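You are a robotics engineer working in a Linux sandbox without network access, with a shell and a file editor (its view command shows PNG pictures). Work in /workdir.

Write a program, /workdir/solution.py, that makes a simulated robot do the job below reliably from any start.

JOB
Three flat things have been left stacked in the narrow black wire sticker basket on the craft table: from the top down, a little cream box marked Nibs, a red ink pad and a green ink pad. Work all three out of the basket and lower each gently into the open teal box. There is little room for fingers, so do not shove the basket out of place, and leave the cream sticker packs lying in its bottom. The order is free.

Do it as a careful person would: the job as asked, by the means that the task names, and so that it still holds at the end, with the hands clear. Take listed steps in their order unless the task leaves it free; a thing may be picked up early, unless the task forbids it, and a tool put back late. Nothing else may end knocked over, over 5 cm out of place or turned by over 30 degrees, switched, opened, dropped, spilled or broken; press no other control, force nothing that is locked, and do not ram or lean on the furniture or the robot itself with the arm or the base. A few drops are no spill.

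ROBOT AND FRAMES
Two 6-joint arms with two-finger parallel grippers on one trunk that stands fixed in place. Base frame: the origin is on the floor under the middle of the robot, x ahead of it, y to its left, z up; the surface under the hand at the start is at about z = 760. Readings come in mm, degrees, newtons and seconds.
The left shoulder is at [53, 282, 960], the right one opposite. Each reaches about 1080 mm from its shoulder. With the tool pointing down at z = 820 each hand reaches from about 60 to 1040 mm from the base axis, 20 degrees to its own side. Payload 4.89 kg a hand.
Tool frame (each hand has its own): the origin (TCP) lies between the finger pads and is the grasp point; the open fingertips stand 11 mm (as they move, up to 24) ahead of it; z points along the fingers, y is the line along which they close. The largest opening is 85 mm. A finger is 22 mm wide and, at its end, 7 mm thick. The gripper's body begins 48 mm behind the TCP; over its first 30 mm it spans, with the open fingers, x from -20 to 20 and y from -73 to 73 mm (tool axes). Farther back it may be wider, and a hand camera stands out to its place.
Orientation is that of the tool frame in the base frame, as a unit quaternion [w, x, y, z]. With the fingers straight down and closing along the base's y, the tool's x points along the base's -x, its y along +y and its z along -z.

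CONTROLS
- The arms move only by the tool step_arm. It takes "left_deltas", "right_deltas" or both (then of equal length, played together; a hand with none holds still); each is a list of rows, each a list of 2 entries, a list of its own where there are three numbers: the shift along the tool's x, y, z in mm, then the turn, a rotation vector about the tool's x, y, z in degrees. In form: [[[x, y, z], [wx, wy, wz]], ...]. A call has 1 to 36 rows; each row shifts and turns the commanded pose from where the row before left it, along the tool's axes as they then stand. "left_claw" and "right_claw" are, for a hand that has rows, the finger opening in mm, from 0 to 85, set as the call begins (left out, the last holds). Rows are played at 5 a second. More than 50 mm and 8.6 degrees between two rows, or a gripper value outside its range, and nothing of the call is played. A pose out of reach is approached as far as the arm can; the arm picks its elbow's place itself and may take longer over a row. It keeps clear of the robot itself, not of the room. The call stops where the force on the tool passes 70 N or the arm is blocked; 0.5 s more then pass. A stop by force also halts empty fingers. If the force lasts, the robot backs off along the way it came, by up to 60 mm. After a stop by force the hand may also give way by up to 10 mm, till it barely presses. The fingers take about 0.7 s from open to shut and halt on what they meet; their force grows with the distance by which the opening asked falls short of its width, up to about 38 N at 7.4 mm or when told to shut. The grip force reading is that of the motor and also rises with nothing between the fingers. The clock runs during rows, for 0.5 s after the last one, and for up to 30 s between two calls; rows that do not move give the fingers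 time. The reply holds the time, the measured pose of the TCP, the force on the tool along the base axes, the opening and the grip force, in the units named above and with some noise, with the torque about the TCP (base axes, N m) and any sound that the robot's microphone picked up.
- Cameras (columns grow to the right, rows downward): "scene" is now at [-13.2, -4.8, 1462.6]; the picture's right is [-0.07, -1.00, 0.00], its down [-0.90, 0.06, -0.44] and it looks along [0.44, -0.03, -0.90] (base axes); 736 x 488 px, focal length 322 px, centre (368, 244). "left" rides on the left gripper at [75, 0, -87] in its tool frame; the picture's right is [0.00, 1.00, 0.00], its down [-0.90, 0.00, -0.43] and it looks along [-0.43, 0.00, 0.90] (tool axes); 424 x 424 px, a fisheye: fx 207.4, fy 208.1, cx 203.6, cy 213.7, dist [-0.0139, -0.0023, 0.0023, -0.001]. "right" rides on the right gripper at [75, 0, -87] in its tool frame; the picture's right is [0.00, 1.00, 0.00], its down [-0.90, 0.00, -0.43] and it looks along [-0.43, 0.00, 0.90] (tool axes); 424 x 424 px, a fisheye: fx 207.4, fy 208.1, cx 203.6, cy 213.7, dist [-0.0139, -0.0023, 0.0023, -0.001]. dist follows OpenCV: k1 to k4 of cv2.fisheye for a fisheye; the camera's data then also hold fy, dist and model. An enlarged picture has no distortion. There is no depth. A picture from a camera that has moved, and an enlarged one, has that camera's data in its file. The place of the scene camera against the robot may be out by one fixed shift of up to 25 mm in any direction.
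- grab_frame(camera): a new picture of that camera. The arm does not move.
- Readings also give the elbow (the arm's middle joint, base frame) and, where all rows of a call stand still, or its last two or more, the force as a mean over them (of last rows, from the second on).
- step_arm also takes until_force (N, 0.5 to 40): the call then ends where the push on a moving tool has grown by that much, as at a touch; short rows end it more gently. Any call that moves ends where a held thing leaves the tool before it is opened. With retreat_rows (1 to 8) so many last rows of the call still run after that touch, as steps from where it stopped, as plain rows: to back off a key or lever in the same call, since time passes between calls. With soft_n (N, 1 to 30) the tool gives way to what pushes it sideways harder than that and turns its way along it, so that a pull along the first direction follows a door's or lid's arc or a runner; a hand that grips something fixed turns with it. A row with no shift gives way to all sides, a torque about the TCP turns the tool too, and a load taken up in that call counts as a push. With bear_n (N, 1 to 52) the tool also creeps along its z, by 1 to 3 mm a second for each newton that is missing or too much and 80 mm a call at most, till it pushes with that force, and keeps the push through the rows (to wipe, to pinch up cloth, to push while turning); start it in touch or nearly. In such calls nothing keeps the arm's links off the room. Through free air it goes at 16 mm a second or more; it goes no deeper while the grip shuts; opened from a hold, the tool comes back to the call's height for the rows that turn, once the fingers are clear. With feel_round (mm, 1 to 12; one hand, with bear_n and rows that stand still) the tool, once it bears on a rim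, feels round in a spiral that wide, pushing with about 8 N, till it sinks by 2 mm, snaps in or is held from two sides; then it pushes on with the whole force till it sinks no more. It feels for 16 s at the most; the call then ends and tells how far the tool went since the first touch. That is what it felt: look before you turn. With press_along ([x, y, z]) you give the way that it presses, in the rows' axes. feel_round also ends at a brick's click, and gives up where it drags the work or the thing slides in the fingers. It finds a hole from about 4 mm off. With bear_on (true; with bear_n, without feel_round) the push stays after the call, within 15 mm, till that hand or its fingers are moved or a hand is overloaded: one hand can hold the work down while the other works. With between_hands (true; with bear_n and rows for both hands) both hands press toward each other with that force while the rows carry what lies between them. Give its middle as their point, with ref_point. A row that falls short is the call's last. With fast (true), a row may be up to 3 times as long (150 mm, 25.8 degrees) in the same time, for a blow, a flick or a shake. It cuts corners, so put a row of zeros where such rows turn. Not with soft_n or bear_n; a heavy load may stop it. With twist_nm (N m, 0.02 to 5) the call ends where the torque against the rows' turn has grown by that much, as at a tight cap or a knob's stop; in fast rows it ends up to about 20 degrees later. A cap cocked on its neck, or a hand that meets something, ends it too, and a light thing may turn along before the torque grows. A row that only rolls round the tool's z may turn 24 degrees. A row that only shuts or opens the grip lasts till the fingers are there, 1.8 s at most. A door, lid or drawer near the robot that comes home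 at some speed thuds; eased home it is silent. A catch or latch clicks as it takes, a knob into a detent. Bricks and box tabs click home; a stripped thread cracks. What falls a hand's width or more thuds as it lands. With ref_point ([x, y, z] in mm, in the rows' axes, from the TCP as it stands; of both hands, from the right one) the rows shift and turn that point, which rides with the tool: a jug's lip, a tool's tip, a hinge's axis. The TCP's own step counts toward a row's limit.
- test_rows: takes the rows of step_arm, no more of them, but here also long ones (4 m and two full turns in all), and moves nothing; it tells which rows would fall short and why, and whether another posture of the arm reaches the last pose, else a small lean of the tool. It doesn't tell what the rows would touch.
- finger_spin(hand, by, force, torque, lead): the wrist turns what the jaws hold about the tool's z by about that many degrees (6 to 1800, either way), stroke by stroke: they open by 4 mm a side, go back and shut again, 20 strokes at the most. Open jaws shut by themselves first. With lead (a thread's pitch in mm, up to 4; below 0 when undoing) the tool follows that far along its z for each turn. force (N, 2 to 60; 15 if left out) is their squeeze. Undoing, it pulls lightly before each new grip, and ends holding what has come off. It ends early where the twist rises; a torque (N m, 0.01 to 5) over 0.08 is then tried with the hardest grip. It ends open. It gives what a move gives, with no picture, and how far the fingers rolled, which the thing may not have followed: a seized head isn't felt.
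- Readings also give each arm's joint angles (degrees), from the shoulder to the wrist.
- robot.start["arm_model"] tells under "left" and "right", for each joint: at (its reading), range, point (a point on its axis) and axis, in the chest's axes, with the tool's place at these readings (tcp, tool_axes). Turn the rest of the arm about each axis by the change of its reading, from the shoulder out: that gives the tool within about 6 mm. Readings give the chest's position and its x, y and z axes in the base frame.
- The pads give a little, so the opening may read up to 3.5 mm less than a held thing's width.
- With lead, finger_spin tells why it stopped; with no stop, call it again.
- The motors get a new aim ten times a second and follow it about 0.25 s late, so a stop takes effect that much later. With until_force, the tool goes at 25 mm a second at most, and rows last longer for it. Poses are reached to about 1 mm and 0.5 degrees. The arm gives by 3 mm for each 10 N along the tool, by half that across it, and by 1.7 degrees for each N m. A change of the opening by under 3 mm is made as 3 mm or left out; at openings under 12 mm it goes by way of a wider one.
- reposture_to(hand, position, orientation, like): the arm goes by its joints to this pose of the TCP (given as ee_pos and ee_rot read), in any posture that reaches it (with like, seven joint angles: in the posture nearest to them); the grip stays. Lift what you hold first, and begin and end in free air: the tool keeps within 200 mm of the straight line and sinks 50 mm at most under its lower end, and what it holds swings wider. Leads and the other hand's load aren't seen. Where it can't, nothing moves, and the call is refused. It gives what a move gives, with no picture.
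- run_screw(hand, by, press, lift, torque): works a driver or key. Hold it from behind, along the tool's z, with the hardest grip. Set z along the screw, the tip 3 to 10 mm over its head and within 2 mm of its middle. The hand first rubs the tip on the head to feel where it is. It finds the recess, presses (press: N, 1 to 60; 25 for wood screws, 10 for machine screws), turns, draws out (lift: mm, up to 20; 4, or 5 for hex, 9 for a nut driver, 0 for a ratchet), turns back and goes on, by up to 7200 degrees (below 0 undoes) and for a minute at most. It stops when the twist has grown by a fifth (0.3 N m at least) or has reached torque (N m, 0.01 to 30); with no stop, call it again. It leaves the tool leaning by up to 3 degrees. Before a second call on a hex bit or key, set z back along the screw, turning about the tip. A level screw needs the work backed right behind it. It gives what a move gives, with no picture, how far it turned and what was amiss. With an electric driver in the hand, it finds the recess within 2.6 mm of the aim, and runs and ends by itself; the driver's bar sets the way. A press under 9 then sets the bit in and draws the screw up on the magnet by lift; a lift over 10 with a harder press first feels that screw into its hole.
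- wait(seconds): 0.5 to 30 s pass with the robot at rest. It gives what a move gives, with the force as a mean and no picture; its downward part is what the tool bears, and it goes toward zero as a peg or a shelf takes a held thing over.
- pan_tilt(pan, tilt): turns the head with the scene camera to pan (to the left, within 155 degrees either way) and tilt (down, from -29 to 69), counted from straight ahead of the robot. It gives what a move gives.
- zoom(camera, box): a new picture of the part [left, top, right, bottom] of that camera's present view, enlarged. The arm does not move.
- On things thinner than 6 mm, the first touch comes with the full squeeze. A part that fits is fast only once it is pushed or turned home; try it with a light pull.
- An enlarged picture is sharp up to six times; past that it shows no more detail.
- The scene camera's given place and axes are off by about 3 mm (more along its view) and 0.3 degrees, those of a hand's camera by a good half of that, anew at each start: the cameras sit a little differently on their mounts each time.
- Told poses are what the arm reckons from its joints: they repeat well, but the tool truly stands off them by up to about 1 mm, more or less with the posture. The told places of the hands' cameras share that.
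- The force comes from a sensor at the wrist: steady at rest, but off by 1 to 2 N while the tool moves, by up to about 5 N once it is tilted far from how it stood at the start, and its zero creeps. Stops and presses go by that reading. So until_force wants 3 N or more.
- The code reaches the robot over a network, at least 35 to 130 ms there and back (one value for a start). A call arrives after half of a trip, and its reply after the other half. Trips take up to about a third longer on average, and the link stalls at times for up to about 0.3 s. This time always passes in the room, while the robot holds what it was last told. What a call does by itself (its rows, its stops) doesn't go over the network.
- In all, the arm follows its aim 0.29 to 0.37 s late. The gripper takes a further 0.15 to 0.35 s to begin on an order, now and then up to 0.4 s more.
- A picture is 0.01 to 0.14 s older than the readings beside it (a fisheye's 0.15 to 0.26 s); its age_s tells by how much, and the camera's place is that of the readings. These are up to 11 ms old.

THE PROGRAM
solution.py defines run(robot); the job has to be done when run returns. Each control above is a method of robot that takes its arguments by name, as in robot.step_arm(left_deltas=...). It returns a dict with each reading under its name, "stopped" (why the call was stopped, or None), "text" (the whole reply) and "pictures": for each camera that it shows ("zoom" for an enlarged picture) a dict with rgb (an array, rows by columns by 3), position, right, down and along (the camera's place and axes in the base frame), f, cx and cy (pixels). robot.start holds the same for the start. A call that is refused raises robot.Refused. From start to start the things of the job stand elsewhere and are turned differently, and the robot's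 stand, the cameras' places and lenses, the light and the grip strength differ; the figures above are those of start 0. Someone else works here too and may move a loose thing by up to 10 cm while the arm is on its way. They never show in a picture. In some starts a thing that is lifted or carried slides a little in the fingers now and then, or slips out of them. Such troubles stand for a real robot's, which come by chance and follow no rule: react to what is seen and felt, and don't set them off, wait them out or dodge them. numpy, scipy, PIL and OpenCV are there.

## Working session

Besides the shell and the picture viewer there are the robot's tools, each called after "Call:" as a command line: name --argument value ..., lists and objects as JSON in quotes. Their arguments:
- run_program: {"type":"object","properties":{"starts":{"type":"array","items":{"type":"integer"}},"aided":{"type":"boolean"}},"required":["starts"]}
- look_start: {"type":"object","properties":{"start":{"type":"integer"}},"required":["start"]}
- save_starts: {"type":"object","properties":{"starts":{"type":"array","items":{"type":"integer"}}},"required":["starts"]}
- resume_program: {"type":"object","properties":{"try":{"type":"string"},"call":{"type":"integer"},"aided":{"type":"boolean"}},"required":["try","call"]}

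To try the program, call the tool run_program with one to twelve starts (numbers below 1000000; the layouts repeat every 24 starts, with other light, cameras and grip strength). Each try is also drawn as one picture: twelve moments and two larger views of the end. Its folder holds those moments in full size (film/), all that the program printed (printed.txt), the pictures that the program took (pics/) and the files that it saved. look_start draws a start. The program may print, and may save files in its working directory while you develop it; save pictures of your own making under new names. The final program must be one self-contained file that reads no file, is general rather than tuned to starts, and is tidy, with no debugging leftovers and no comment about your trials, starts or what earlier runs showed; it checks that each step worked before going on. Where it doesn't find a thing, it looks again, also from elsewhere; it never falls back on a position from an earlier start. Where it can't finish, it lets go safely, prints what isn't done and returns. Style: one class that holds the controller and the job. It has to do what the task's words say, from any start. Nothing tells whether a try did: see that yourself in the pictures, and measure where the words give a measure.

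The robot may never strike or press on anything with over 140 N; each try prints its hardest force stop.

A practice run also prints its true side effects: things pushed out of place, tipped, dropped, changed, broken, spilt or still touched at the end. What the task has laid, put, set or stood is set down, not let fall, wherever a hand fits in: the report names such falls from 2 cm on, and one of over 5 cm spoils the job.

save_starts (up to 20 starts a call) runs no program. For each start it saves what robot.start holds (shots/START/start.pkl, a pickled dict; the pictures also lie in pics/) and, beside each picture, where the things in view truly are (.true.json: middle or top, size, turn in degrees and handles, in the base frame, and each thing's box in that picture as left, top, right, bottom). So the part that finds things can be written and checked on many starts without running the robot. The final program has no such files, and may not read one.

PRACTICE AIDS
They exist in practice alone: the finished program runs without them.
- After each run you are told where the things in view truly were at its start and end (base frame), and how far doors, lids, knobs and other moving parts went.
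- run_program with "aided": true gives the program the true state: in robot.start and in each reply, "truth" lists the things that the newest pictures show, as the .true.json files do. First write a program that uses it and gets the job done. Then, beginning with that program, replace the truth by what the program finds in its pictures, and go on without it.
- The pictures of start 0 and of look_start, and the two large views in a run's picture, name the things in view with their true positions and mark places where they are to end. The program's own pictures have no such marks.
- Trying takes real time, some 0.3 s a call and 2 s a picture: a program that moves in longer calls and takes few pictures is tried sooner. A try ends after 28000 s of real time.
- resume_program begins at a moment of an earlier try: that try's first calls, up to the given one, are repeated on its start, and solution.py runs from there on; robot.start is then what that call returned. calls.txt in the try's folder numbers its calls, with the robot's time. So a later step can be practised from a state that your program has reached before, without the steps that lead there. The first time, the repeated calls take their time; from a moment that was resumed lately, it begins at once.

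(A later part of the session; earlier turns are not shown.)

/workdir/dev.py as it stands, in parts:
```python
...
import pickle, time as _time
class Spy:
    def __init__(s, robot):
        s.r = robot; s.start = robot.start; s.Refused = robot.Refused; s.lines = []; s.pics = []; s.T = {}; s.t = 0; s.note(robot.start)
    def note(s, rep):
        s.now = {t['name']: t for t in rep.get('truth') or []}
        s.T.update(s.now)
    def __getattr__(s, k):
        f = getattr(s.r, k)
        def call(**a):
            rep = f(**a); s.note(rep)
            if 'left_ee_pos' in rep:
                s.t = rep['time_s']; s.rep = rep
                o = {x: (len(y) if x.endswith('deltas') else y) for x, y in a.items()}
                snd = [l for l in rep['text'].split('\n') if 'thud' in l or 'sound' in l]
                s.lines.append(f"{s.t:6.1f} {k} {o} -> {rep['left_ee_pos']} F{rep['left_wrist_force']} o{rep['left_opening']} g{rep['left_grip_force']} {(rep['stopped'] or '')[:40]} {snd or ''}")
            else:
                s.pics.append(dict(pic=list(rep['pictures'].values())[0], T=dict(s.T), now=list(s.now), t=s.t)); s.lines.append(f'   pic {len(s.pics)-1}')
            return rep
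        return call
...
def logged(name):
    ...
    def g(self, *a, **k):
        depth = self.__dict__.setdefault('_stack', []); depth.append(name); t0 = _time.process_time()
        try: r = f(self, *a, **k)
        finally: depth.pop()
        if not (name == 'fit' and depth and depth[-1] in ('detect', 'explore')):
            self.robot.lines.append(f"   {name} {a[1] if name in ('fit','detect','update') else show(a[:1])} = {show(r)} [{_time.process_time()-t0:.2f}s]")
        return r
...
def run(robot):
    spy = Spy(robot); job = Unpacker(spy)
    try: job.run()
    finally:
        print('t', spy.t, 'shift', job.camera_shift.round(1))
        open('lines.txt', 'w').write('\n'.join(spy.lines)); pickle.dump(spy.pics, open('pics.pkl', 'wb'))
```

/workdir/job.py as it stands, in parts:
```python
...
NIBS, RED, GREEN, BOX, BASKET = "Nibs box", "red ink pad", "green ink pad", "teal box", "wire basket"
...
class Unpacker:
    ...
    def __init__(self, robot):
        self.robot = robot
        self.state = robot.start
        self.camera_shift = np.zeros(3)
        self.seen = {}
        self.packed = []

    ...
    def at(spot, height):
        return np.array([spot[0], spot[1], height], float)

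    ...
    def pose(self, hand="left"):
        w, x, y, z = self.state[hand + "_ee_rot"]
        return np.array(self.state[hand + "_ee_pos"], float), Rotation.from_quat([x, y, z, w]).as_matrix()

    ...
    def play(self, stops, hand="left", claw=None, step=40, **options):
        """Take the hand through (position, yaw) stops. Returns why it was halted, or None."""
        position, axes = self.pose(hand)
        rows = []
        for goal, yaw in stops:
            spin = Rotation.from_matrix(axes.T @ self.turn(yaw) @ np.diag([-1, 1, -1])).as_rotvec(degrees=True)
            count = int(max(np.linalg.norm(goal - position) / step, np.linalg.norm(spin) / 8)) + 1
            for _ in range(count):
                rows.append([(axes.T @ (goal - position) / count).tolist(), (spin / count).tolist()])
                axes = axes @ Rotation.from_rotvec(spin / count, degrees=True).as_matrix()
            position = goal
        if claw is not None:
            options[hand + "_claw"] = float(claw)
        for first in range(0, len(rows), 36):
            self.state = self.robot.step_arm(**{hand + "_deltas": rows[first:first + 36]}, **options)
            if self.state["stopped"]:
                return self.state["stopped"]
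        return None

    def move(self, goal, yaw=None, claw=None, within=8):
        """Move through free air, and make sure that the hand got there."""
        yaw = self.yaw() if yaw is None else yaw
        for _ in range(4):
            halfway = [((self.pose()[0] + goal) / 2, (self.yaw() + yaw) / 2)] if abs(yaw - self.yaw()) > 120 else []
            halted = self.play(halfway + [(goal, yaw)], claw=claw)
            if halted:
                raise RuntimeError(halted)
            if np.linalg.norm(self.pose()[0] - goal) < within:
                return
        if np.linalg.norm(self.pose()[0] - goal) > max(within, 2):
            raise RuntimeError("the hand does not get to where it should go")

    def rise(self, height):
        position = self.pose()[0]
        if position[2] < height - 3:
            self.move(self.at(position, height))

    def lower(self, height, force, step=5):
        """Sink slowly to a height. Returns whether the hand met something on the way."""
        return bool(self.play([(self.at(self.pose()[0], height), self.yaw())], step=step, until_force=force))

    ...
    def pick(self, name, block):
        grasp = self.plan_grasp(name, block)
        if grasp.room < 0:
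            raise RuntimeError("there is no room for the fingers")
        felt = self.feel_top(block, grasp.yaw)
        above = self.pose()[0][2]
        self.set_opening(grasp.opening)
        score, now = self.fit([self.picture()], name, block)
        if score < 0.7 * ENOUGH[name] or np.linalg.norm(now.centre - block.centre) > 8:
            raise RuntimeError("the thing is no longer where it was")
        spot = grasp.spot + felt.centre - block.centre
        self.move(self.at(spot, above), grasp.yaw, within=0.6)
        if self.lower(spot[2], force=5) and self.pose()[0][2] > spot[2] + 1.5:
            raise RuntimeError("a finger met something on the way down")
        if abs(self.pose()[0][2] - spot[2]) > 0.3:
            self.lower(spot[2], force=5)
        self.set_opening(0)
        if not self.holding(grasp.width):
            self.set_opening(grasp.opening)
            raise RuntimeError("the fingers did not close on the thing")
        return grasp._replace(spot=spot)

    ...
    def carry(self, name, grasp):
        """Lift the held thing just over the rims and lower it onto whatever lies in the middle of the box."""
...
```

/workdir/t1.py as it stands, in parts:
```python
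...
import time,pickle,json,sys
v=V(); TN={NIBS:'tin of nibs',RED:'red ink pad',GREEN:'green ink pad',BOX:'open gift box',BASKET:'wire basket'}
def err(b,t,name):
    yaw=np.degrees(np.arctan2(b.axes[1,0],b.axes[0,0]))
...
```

```bash
cd /workdir; sed -e "s/step_arm //; s/left_//g; s/'//g" runs/012_start1/lines.txt | cut -c1-170
```

```text
   3.1 {right_deltas: 12} -> [529.0, 328.1, 1074.0] F[0.8, 1.2, -0.5] o85.3 g0.1  
   4.0 {deltas: 1} -> [529.1, 327.8, 1099.5] F[0.2, 0.7, 0.3] o85.3 g0.0  
   pic 0
   detect teal box = B[402. -67. 800.] y-3.6 t0 [0.12s]
   8.1 {deltas: 11, claw: 85.0} -> [402.1, -66.1, 1100.3] F[0.5, 0.6, 0.2] o85.3 g0.0  
   pic 1
   detect teal box = B[423.  -82.7 800. ] y-3.6 t0 [0.13s]
   detect wire basket = B[355.1 142.  794.5] y-0.2 t0 [0.23s]
  11.2 {deltas: 6, claw: 85.0} -> [354.8, 141.5, 1100.3] F[0.7, -0.1, 0.0] o85.3 g0.2  
   pic 2
   detect wire basket = B[376.3 128.1 794.5] y0.1 t0 [0.13s]
  14.7 {deltas: 12, claw: 85.0} -> [376.1, 127.6, 930.1] F[0.4, 0.4, 0.2] o85.3 g0.0  
   pic 3
   detect wire basket = B[373.3 127.8 794.5] y0.0 t0 [0.12s]
   fit wire basket = (0.37 B[373.4 127.  797. ] y-0.1 t0) [0.01s]
  20.6 {deltas: 24, claw: 85.0} -> [373.9, 126.8, 930.0] F[0.4, 0.0, 0.3] o85.3 g0.1  
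   pic 4
   detect wire basket = B[378.5 123.6 794.5] y0.1 t0 [0.11s]
   fit wire basket = (0.34 B[377.9 125.4 797. ] y-0.0 t0) [0.01s]
  23.9 {deltas: 12, claw: 85.0} -> [406.1, 126.1, 929.6] F[0.3, 0.6, -0.4] o85.3 g0.1  
   pic 5
   detect Nibs box = B[370.2 131.2 830.8] y-0.5 t0 [0.29s]
  25.5 {deltas: 2, claw: 85.0} -> [370.2, 130.9, 900.3] F[0.9, 0.0, 0.7] o85.3 g0.1  
   pic 6
   fit Nibs box = (0.94 B[370.1 131.2 831.8] y-0.5 t0) [0.03s]
   fit wire basket = (0.36 B[375.2 126.  797. ] y0.2 t0) [0.02s]
   update wire basket = True [0.02s]
   locate (Nibs box) = B[370.1 131.2 831.8] y-0.5 t0 [0.36s]
   plan_grasp (Nibs box) = ([370.14 131.18 840.15] -0.54 70.0 80.0 5.0) [0.05s]
  27.2 {deltas: 1, claw: 20.0} -> [369.3, 130.8, 900.3] F[0.3, -0.1, 0.5] o20.1 g0.1  
  28.1 {deltas: 1} -> [370.6, 131.7, 877.8] F[0.6, 0.2, 0.0] o20.1 g0.0  
  30.3 {deltas: 9, until_force: 3} -> [370.7, 131.6, 861.7] F[0.1, 0.6, 0.7] o20.1 g0.2 stopped in row 8 (left hand): the force  
  31.2 {deltas: 1} -> [370.6, 131.7, 869.7] F[0.6, 0.3, -0.2] o20.1 g0.1  
   feel_top (B[370.1 131.2 831.8] y-0.5 t0) = B[370.1 131.2 829.3] y-0.5 t0 [0.01s]
  33.3 {deltas: 3, claw: 80.0} -> [370.5, 131.8, 869.8] F[0.6, 0.9, -0.6] o79.9 g0.0  
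   pic 7
   fit Nibs box = (0.92 B[370.5 131.2 831.7] y-0.5 t0) [0.02s]
  34.4 {deltas: 1} -> [370.5, 131.7, 869.7] F[0.9, 0.8, -0.3] o79.9 g0.1  
  35.3 {deltas: 1} -> [370.2, 130.7, 869.7] F[0.8, 1.1, 0.0] o79.9 g0.0  
  37.4 {deltas: 7, until_force: 5} -> [370.0, 130.7, 837.6] F[0.7, -0.1, 0.5] o79.9 g0.1  
  39.3 {deltas: 3, claw: 0.0} -> [370.2, 130.6, 837.8] F[0.3, 0.4, 2.9] o70.0 g39.9  
   pick (Nibs box) = ([370.14 131.18 837.63] -0.54 70.0 80.0 5.0) [0.09s]
  42.2 {deltas: 7} -> [422.7, -82.0, 872.1] F[0.6, 0.4, -0.3] o70.0 g39.7  
   pic 8
   fit teal box = (0.76 B[422.7 -84.6 800. ] y-3.8 t0) [0.03s]
   update teal box = True [0.03s]
  43.6 {deltas: 2} -> [422.6, -84.5, 800.2] F[-0.2, 0.1, -0.1] o70.0 g39.4  
  45.3 {deltas: 13, until_force: 3.5} -> [422.6, -85.0, 786.4] F[0.6, 0.0, 0.8] o70.0 g39.8 stopped in row 5 (left hand): the force  
  47.0 {deltas: 3, claw: 79.0} -> [422.8, -84.1, 786.5] F[1.1, -0.1, 0.3] o78.9 g0.0  
  49.3 {deltas: 4} -> [423.2, -85.0, 929.5] F[0.7, 0.5, 0.4] o78.9 g0.0  
  50.8 {deltas: 1, claw: 85.0} -> [452.6, -83.9, 930.2] F[-0.3, 0.8, -0.5] o85.3 g0.1  
   pic 9
   detect Nibs box = B[423.1 -82.9 771.7] y-3.9 t0 [0.29s]
  52.3 {deltas: 2, claw: 85.0} -> [422.7, -82.3, 900.3] F[0.6, 0.5, 0.4] o85.3 g0.1  
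   pic 10
   fit Nibs box = (0.9 B[422.9 -83.1 772.6] y-4.0 t0) [0.03s]
   fit teal box = (0.81 B[422. -85. 800.] y-3.7 t0) [0.03s]
   update teal box = True [0.03s]
   locate (Nibs box) = B[422.9 -83.1 772.6] y-4.0 t0 [0.37s]
  53.4 {deltas: 1} -> [423.5, -82.7, 929.2] F[0.6, 0.1, -0.1] o85.3 g0.1  
  55.3 {deltas: 6, claw: 85.0} -> [405.5, 126.2, 930.6] F[0.8, 0.1, 0.0] o85.3 g0.1  
   pic 11
   detect red ink pad = B[369.3 131.5 815.9] y-0.2 t0 [0.14s]
  56.7 {deltas: 2, claw: 85.0} -> [369.0, 131.3, 900.4] F[0.6, 0.7, 0.6] o85.3 g0.0  
   pic 12
   fit red ink pad = (0.82 B[369.7 131.3 814.5] y-0.1 t0) [0.04s]
   fit wire basket = (0.36 B[375.  125.8 797. ] y0.0 t0) [0.02s]
   update wire basket = True [0.02s]
   locate (red ink pad) = B[369.7 131.3 814.5] y-0.1 t0 [0.22s]
   plan_grasp (red ink pad) = ([369.68 131.29 821.84] -0.1 72.0 82.0 5.0) [0.02s]
  58.4 {deltas: 1, claw: 20.0} -> [370.3, 130.8, 900.6] F[0.5, 0.6, 0.4] o20.1 g0.1  
  59.5 {deltas: 2} -> [369.4, 131.9, 859.6] F[0.6, 1.1, 0.2] o20.1 g0.0  
  61.5 {deltas: 9, until_force: 3} -> [369.5, 132.0, 846.0] F[1.0, 0.8, 2.3] o20.1 g0.1 stopped in row 7 (left hand): the force  
  62.5 {deltas: 1} -> [370.0, 132.0, 853.7] F[0.5, 0.4, 0.5] o20.1 g0.0  
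   feel_top (B[369.7 131.3 814.5] y-0.1 t0) = B[369.7 131.3 814.1] y-0.1 t0 [0.01s]
  64.5 {deltas: 3, claw: 82.0} -> [369.6, 131.8, 853.7] F[0.1, -0.3, -0.4] o83.0 g0.1  
   pic 13
   fit red ink pad = (0.86 B[370.4 131.1 813.5] y0.2 t0) [0.03s]
  65.6 {deltas: 1} -> [369.6, 131.8, 853.7] F[0.0, -0.2, -0.5] o83.0 g0.1  
  67.7 {deltas: 7, until_force: 5} -> [369.8, 131.6, 821.7] F[-0.3, 0.2, 0.8] o83.0 g0.2  
  70.0 {deltas: 3, claw: 0.0} -> [370.2, 131.1, 822.0] F[0.3, 0.3, 2.1] o72.1 g39.7  
   pick (red ink pad) = ([369.68 131.29 821.41] -0.1 72.0 82.0 5.0) [0.08s]
  72.6 {deltas: 8} -> [422.6, -85.0, 871.7] F[-0.2, 0.4, -0.8] o72.1 g39.5  
   pic 14
   fit teal box = (0.64 B[422.3 -84.7 800. ] y-3.8 t0) [0.03s]
   update teal box = True [0.03s]
  73.9 {deltas: 2} -> [421.4, -83.5, 815.2] F[0.2, 0.6, -0.8] o72.1 g39.5  
  75.7 {deltas: 13, until_force: 3.5} -> [422.1, -84.0, 795.4] F[0.7, 0.2, 1.0] o72.1 g39.3 stopped in row 6 (left hand): the force  
  77.4 {deltas: 3, claw: 81.0} -> [422.0, -84.0, 795.4] F[0.4, 0.6, 0.3] o81.3 g0.0  
  78.9 {deltas: 4} -> [422.1, -84.0, 930.0] F[0.4, 0.5, -0.7] o81.3 g0.1  
  80.4 {deltas: 1, claw: 85.0} -> [451.6, -84.6, 930.6] F[-0.1, 0.1, -0.3] o85.3 g0.1  
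   pic 15
   detect red ink pad = B[421.1 -83.3 790.4] y-3.3 t0 [0.12s]
  81.8 {deltas: 2, claw: 85.0} -> [421.5, -83.1, 899.8] F[0.6, 0.1, 0.6] o85.3 g0.2  
   pic 16
   fit red ink pad = (0.89 B[421.3 -82.9 789. ] y-3.3 t0) [0.04s]
   fit teal box = (0.8 B[422.3 -84.7 800. ] y-3.8 t0) [0.03s]
   update teal box = True [0.03s]
   locate (red ink pad) = B[421.3 -82.9 789. ] y-3.3 t0 [0.21s]
  82.9 {deltas: 1} -> [421.8, -82.9, 929.5] F[0.7, 0.0, -0.4] o85.3 g0.1  
  84.8 {deltas: 6, claw: 85.0} -> [404.4, 126.1, 930.8] F[0.1, 0.3, 0.3] o85.3 g0.2  
   pic 17
   detect green ink pad = B[369.7 132.9 800. ] y-0.1 t0 [0.13s]
  86.1 {deltas: 2, claw: 85.0} -> [370.2, 133.3, 899.7] F[0.5, -0.1, -0.1] o85.3 g0.0  
   pic 18
   fit green ink pad = (0.85 B[369.9 132.7 799.7] y-0.1 t0) [0.04s]
   fit wire basket = (0.35 B[375.4 125.9 797. ] y0.1 t0) [0.02s]
   update wire basket = True [0.02s]
   locate (green ink pad) = B[369.9 132.7 799.7] y-0.1 t0 [0.20s]
   plan_grasp (green ink pad) = ([369.88 131.71 808.  ] -0.07 72.0 79.0 2.5) [0.02s]
  87.9 {deltas: 1, claw: 20.0} -> [370.2, 132.2, 899.9] F[0.9, 0.7, 0.2] o20.1 g0.0  
  89.0 {deltas: 2} -> [369.1, 133.6, 845.8] F[0.2, 0.5, 0.6] o20.1 g0.0  
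  91.1 {deltas: 9, until_force: 3} -> [370.0, 133.1, 830.8] F[0.4, 0.2, 0.6] o20.1 g0.2 stopped in row 7 (left hand): the force  
  92.0 {deltas: 1} -> [369.8, 133.3, 838.4] F[-0.1, 0.0, -0.3] o20.1 g0.2  
   feel_top (B[369.9 132.7 799.7] y-0.1 t0) = B[369.9 132.7 798.9] y-0.1 t0 [0.01s]
  94.1 {deltas: 3, claw: 79.0} -> [369.7, 133.3, 838.6] F[-0.1, -0.1, -0.3] o79.2 g0.0  
   pic 19
   fit green ink pad = (0.85 B[370.4 132.6 798.8] y-0.0 t0) [0.03s]
  95.2 {deltas: 1} -> [370.1, 131.0, 838.8] F[0.2, 0.6, 0.2] o79.2 g0.0  
  96.1 {deltas: 1} -> [369.6, 132.4, 838.8] F[0.2, 0.5, 0.7] o79.2 g0.1  
  97.0 {deltas: 1} -> [370.1, 130.9, 837.7] F[0.7, 1.1, 0.2] o79.2 g0.0  
  97.9 {deltas: 1} -> [369.5, 132.0, 838.8] F[0.6, 0.6, -0.1] o79.2 g0.1  
 100.0 {deltas: 7, until_force: 5} -> [369.9, 131.9, 807.0] F[0.2, -0.4, 0.7] o78.9 g0.1  
 101.7 {deltas: 3, claw: 0.0} -> [370.0, 131.6, 807.9] F[0.5, 0.1, 3.2] o72.1 g39.5  
   pick (green ink pad) = ([369.88 131.71 807.21] -0.07 72.0 79.0 2.5) [0.08s]
 104.8 {deltas: 8} -> [422.0, -83.6, 871.0] F[0.5, 0.5, -0.8] o72.1 g39.4  
   pic 20
   fit teal box = (0.63 B[422.3 -84.9 800. ] y-3.7 t0) [0.03s]
   update teal box = True [0.03s]
 106.9 {deltas: 2} -> [422.4, -86.2, 830.6] F[0.7, 0.5, -0.8] o72.1 g39.4  
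 108.8 {deltas: 13, until_force: 3.5} -> [422.4, -86.1, 811.1] F[0.7, 0.7, 1.4] o72.1 g39.6 stopped in row 6 (left hand): the force  
 110.5 {deltas: 3, claw: 81.0} -> [422.4, -86.1, 811.1] F[0.6, 1.1, 0.1] o81.3 g0.1  
 111.8 {deltas: 3} -> [422.2, -85.8, 930.0] F[0.3, 0.4, -0.2] o81.3 g0.2  
 113.3 {deltas: 1, claw: 85.0} -> [452.8, -86.3, 929.4] F[-0.2, 1.0, 0.5] o85.3 g0.1  
   pic 21
   detect green ink pad = B[422.1 -85.1 804.8] y-4.0 t0 [0.12s]
 114.6 {deltas: 2, claw: 85.0} -> [422.4, -85.7, 899.9] F[0.6, -0.1, -0.7] o85.3 g0.0  
   pic 22
   fit green ink pad = (0.88 B[422.5 -84.8 803.4] y-3.8 t0) [0.04s]
   fit teal box = (0.79 B[422.1 -84.6 800. ] y-3.8 t0) [0.03s]
   update teal box = True [0.03s]
   locate (green ink pad) = B[422.5 -84.8 803.4] y-3.8 t0 [0.21s]
 116.1 {deltas: 3} -> [421.9, -85.1, 1010.9] F[0.2, 0.9, -0.1] o85.3 g0.1  
```

```bash
cd /workdir; python - <<'E'
s=open('job.py').read()
s=s.replace('''        self.camera_shift = np.zeros(3)
''','''        self.aim = {}
        self.camera_shift = np.zeros(3)
''')
s=s.replace('''        position, axes = self.pose(hand)
        rows = []
''','''        position, axes = self.aim.pop(hand, None) or self.pose(hand)
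        rows = []
''')
s=s.replace('''                return self.state["stopped"]
        return None
''','''                return self.state["stopped"]
        if np.linalg.norm(self.pose(hand)[0] - position) < 4:
            self.aim[hand] = position, axes
        return None
''')
old=s[s.index("    def move(self"):s.index("    def rise(")]
new='''    def move(self, goal, yaw=None, claw=None):
        """Move through free air, and make sure that the hand got there."""
        yaw = self.yaw() if yaw is None else yaw
        for _ in range(2):
            halfway = [((self.pose()[0] + goal) / 2, (self.yaw() + yaw) / 2)] if abs(yaw - self.yaw()) > 120 else []
            halted = self.play(halfway + [(goal, yaw)], claw=claw)
            if halted:
                raise RuntimeError(halted)
            if np.linalg.norm(self.pose()[0] - goal) < 4:
                return
        raise RuntimeError("the hand does not get to where it should go")

    def plumb(self, height):
        """The point at this height straight over or under the hand's aim."""
        return self.at((self.aim.get("left") or self.pose())[0], height)

'''
s=s.replace(old,new)
s=s.replace('''        position = self.pose()[0]
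        if position[2] < height - 3:
            self.move(self.at(position, height))
''','''        if self.pose()[0][2] < height - 3:
            self.move(self.plumb(height))
''')
s=s.replace("self.play([(self.at(self.pose()[0], height), self.yaw())], step=step","self.play([(self.plumb(height), self.yaw())], step=step")
s=s.replace("grasp.yaw, within=0.6)","grasp.yaw)")
s=s.replace('''        if abs(self.pose()[0][2] - spot[2]) > 0.3:
            self.lower(spot[2], force=5)
''','')
open('job.py','w').write(s)
d=open('dev.py').read()
d=d.replace('''                s.lines.append(f"{s.t:6.1f}''','''                rel = ''
                if s.now:
                    p = np.array(rep['left_ee_pos']); c = [(np.linalg.norm(np.array(t['centre']) - p), n, t) for n, t in s.now.items() if n in TN.values() and 'box' not in n and 'basket' not in n and TN.get(getattr(s, 'name', 0)) == n]
                    if c and c[0][0] < 45 and rep['left_grip_force'] > 5:
                        t = c[0][2]; dz = t['centre'][2] - p[2]; rel = f" rel{np.round(np.array(t['centre']) - p, 1)} tilt{t['tilt']}"
                        if a.get('left_claw') == 0: s.carry.append(f"| {c[0][1][0]}"); s.dz = dz
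                        elif s.dz - dz > 1.8: s.carry.append(f"slide{s.dz - dz:.0f}@{p[2]:.0f}"); s.dz = dz
                if 'left the tool' in (rep['stopped'] or ''): s.carry.append(f"LEFT@{np.round(rep['left_ee_pos'])}o{rep['left_opening']}")
                if snd: s.carry.append('THUD')
                snd = str(snd or '') + rel
                s.lines.append(f"{s.t:6.1f}''')
d=d.replace("s.t = 0; s.note","s.t = 0; s.carry = []; s.dz = 0; s.note")
d=d.replace("class Spy:","TN={NIBS:'tin of nibs',RED:'red ink pad',GREEN:'green ink pad',BOX:'open gift box',BASKET:'wire basket'}\nclass Spy:")
d=d.replace("t0 = _time.process_time()\n","t0 = _time.process_time()\n        if name == 'pick': self.robot.name = a[0]\n")
d=d.replace("print('t', spy.t, 'shift', job.camera_shift.round(1))","print('t', spy.t, *spy.carry)")
open('dev.py','w').write(d)
E
cat job.py dev.py > solution.py; python -c "import solution"
```

```text
(no output)
```

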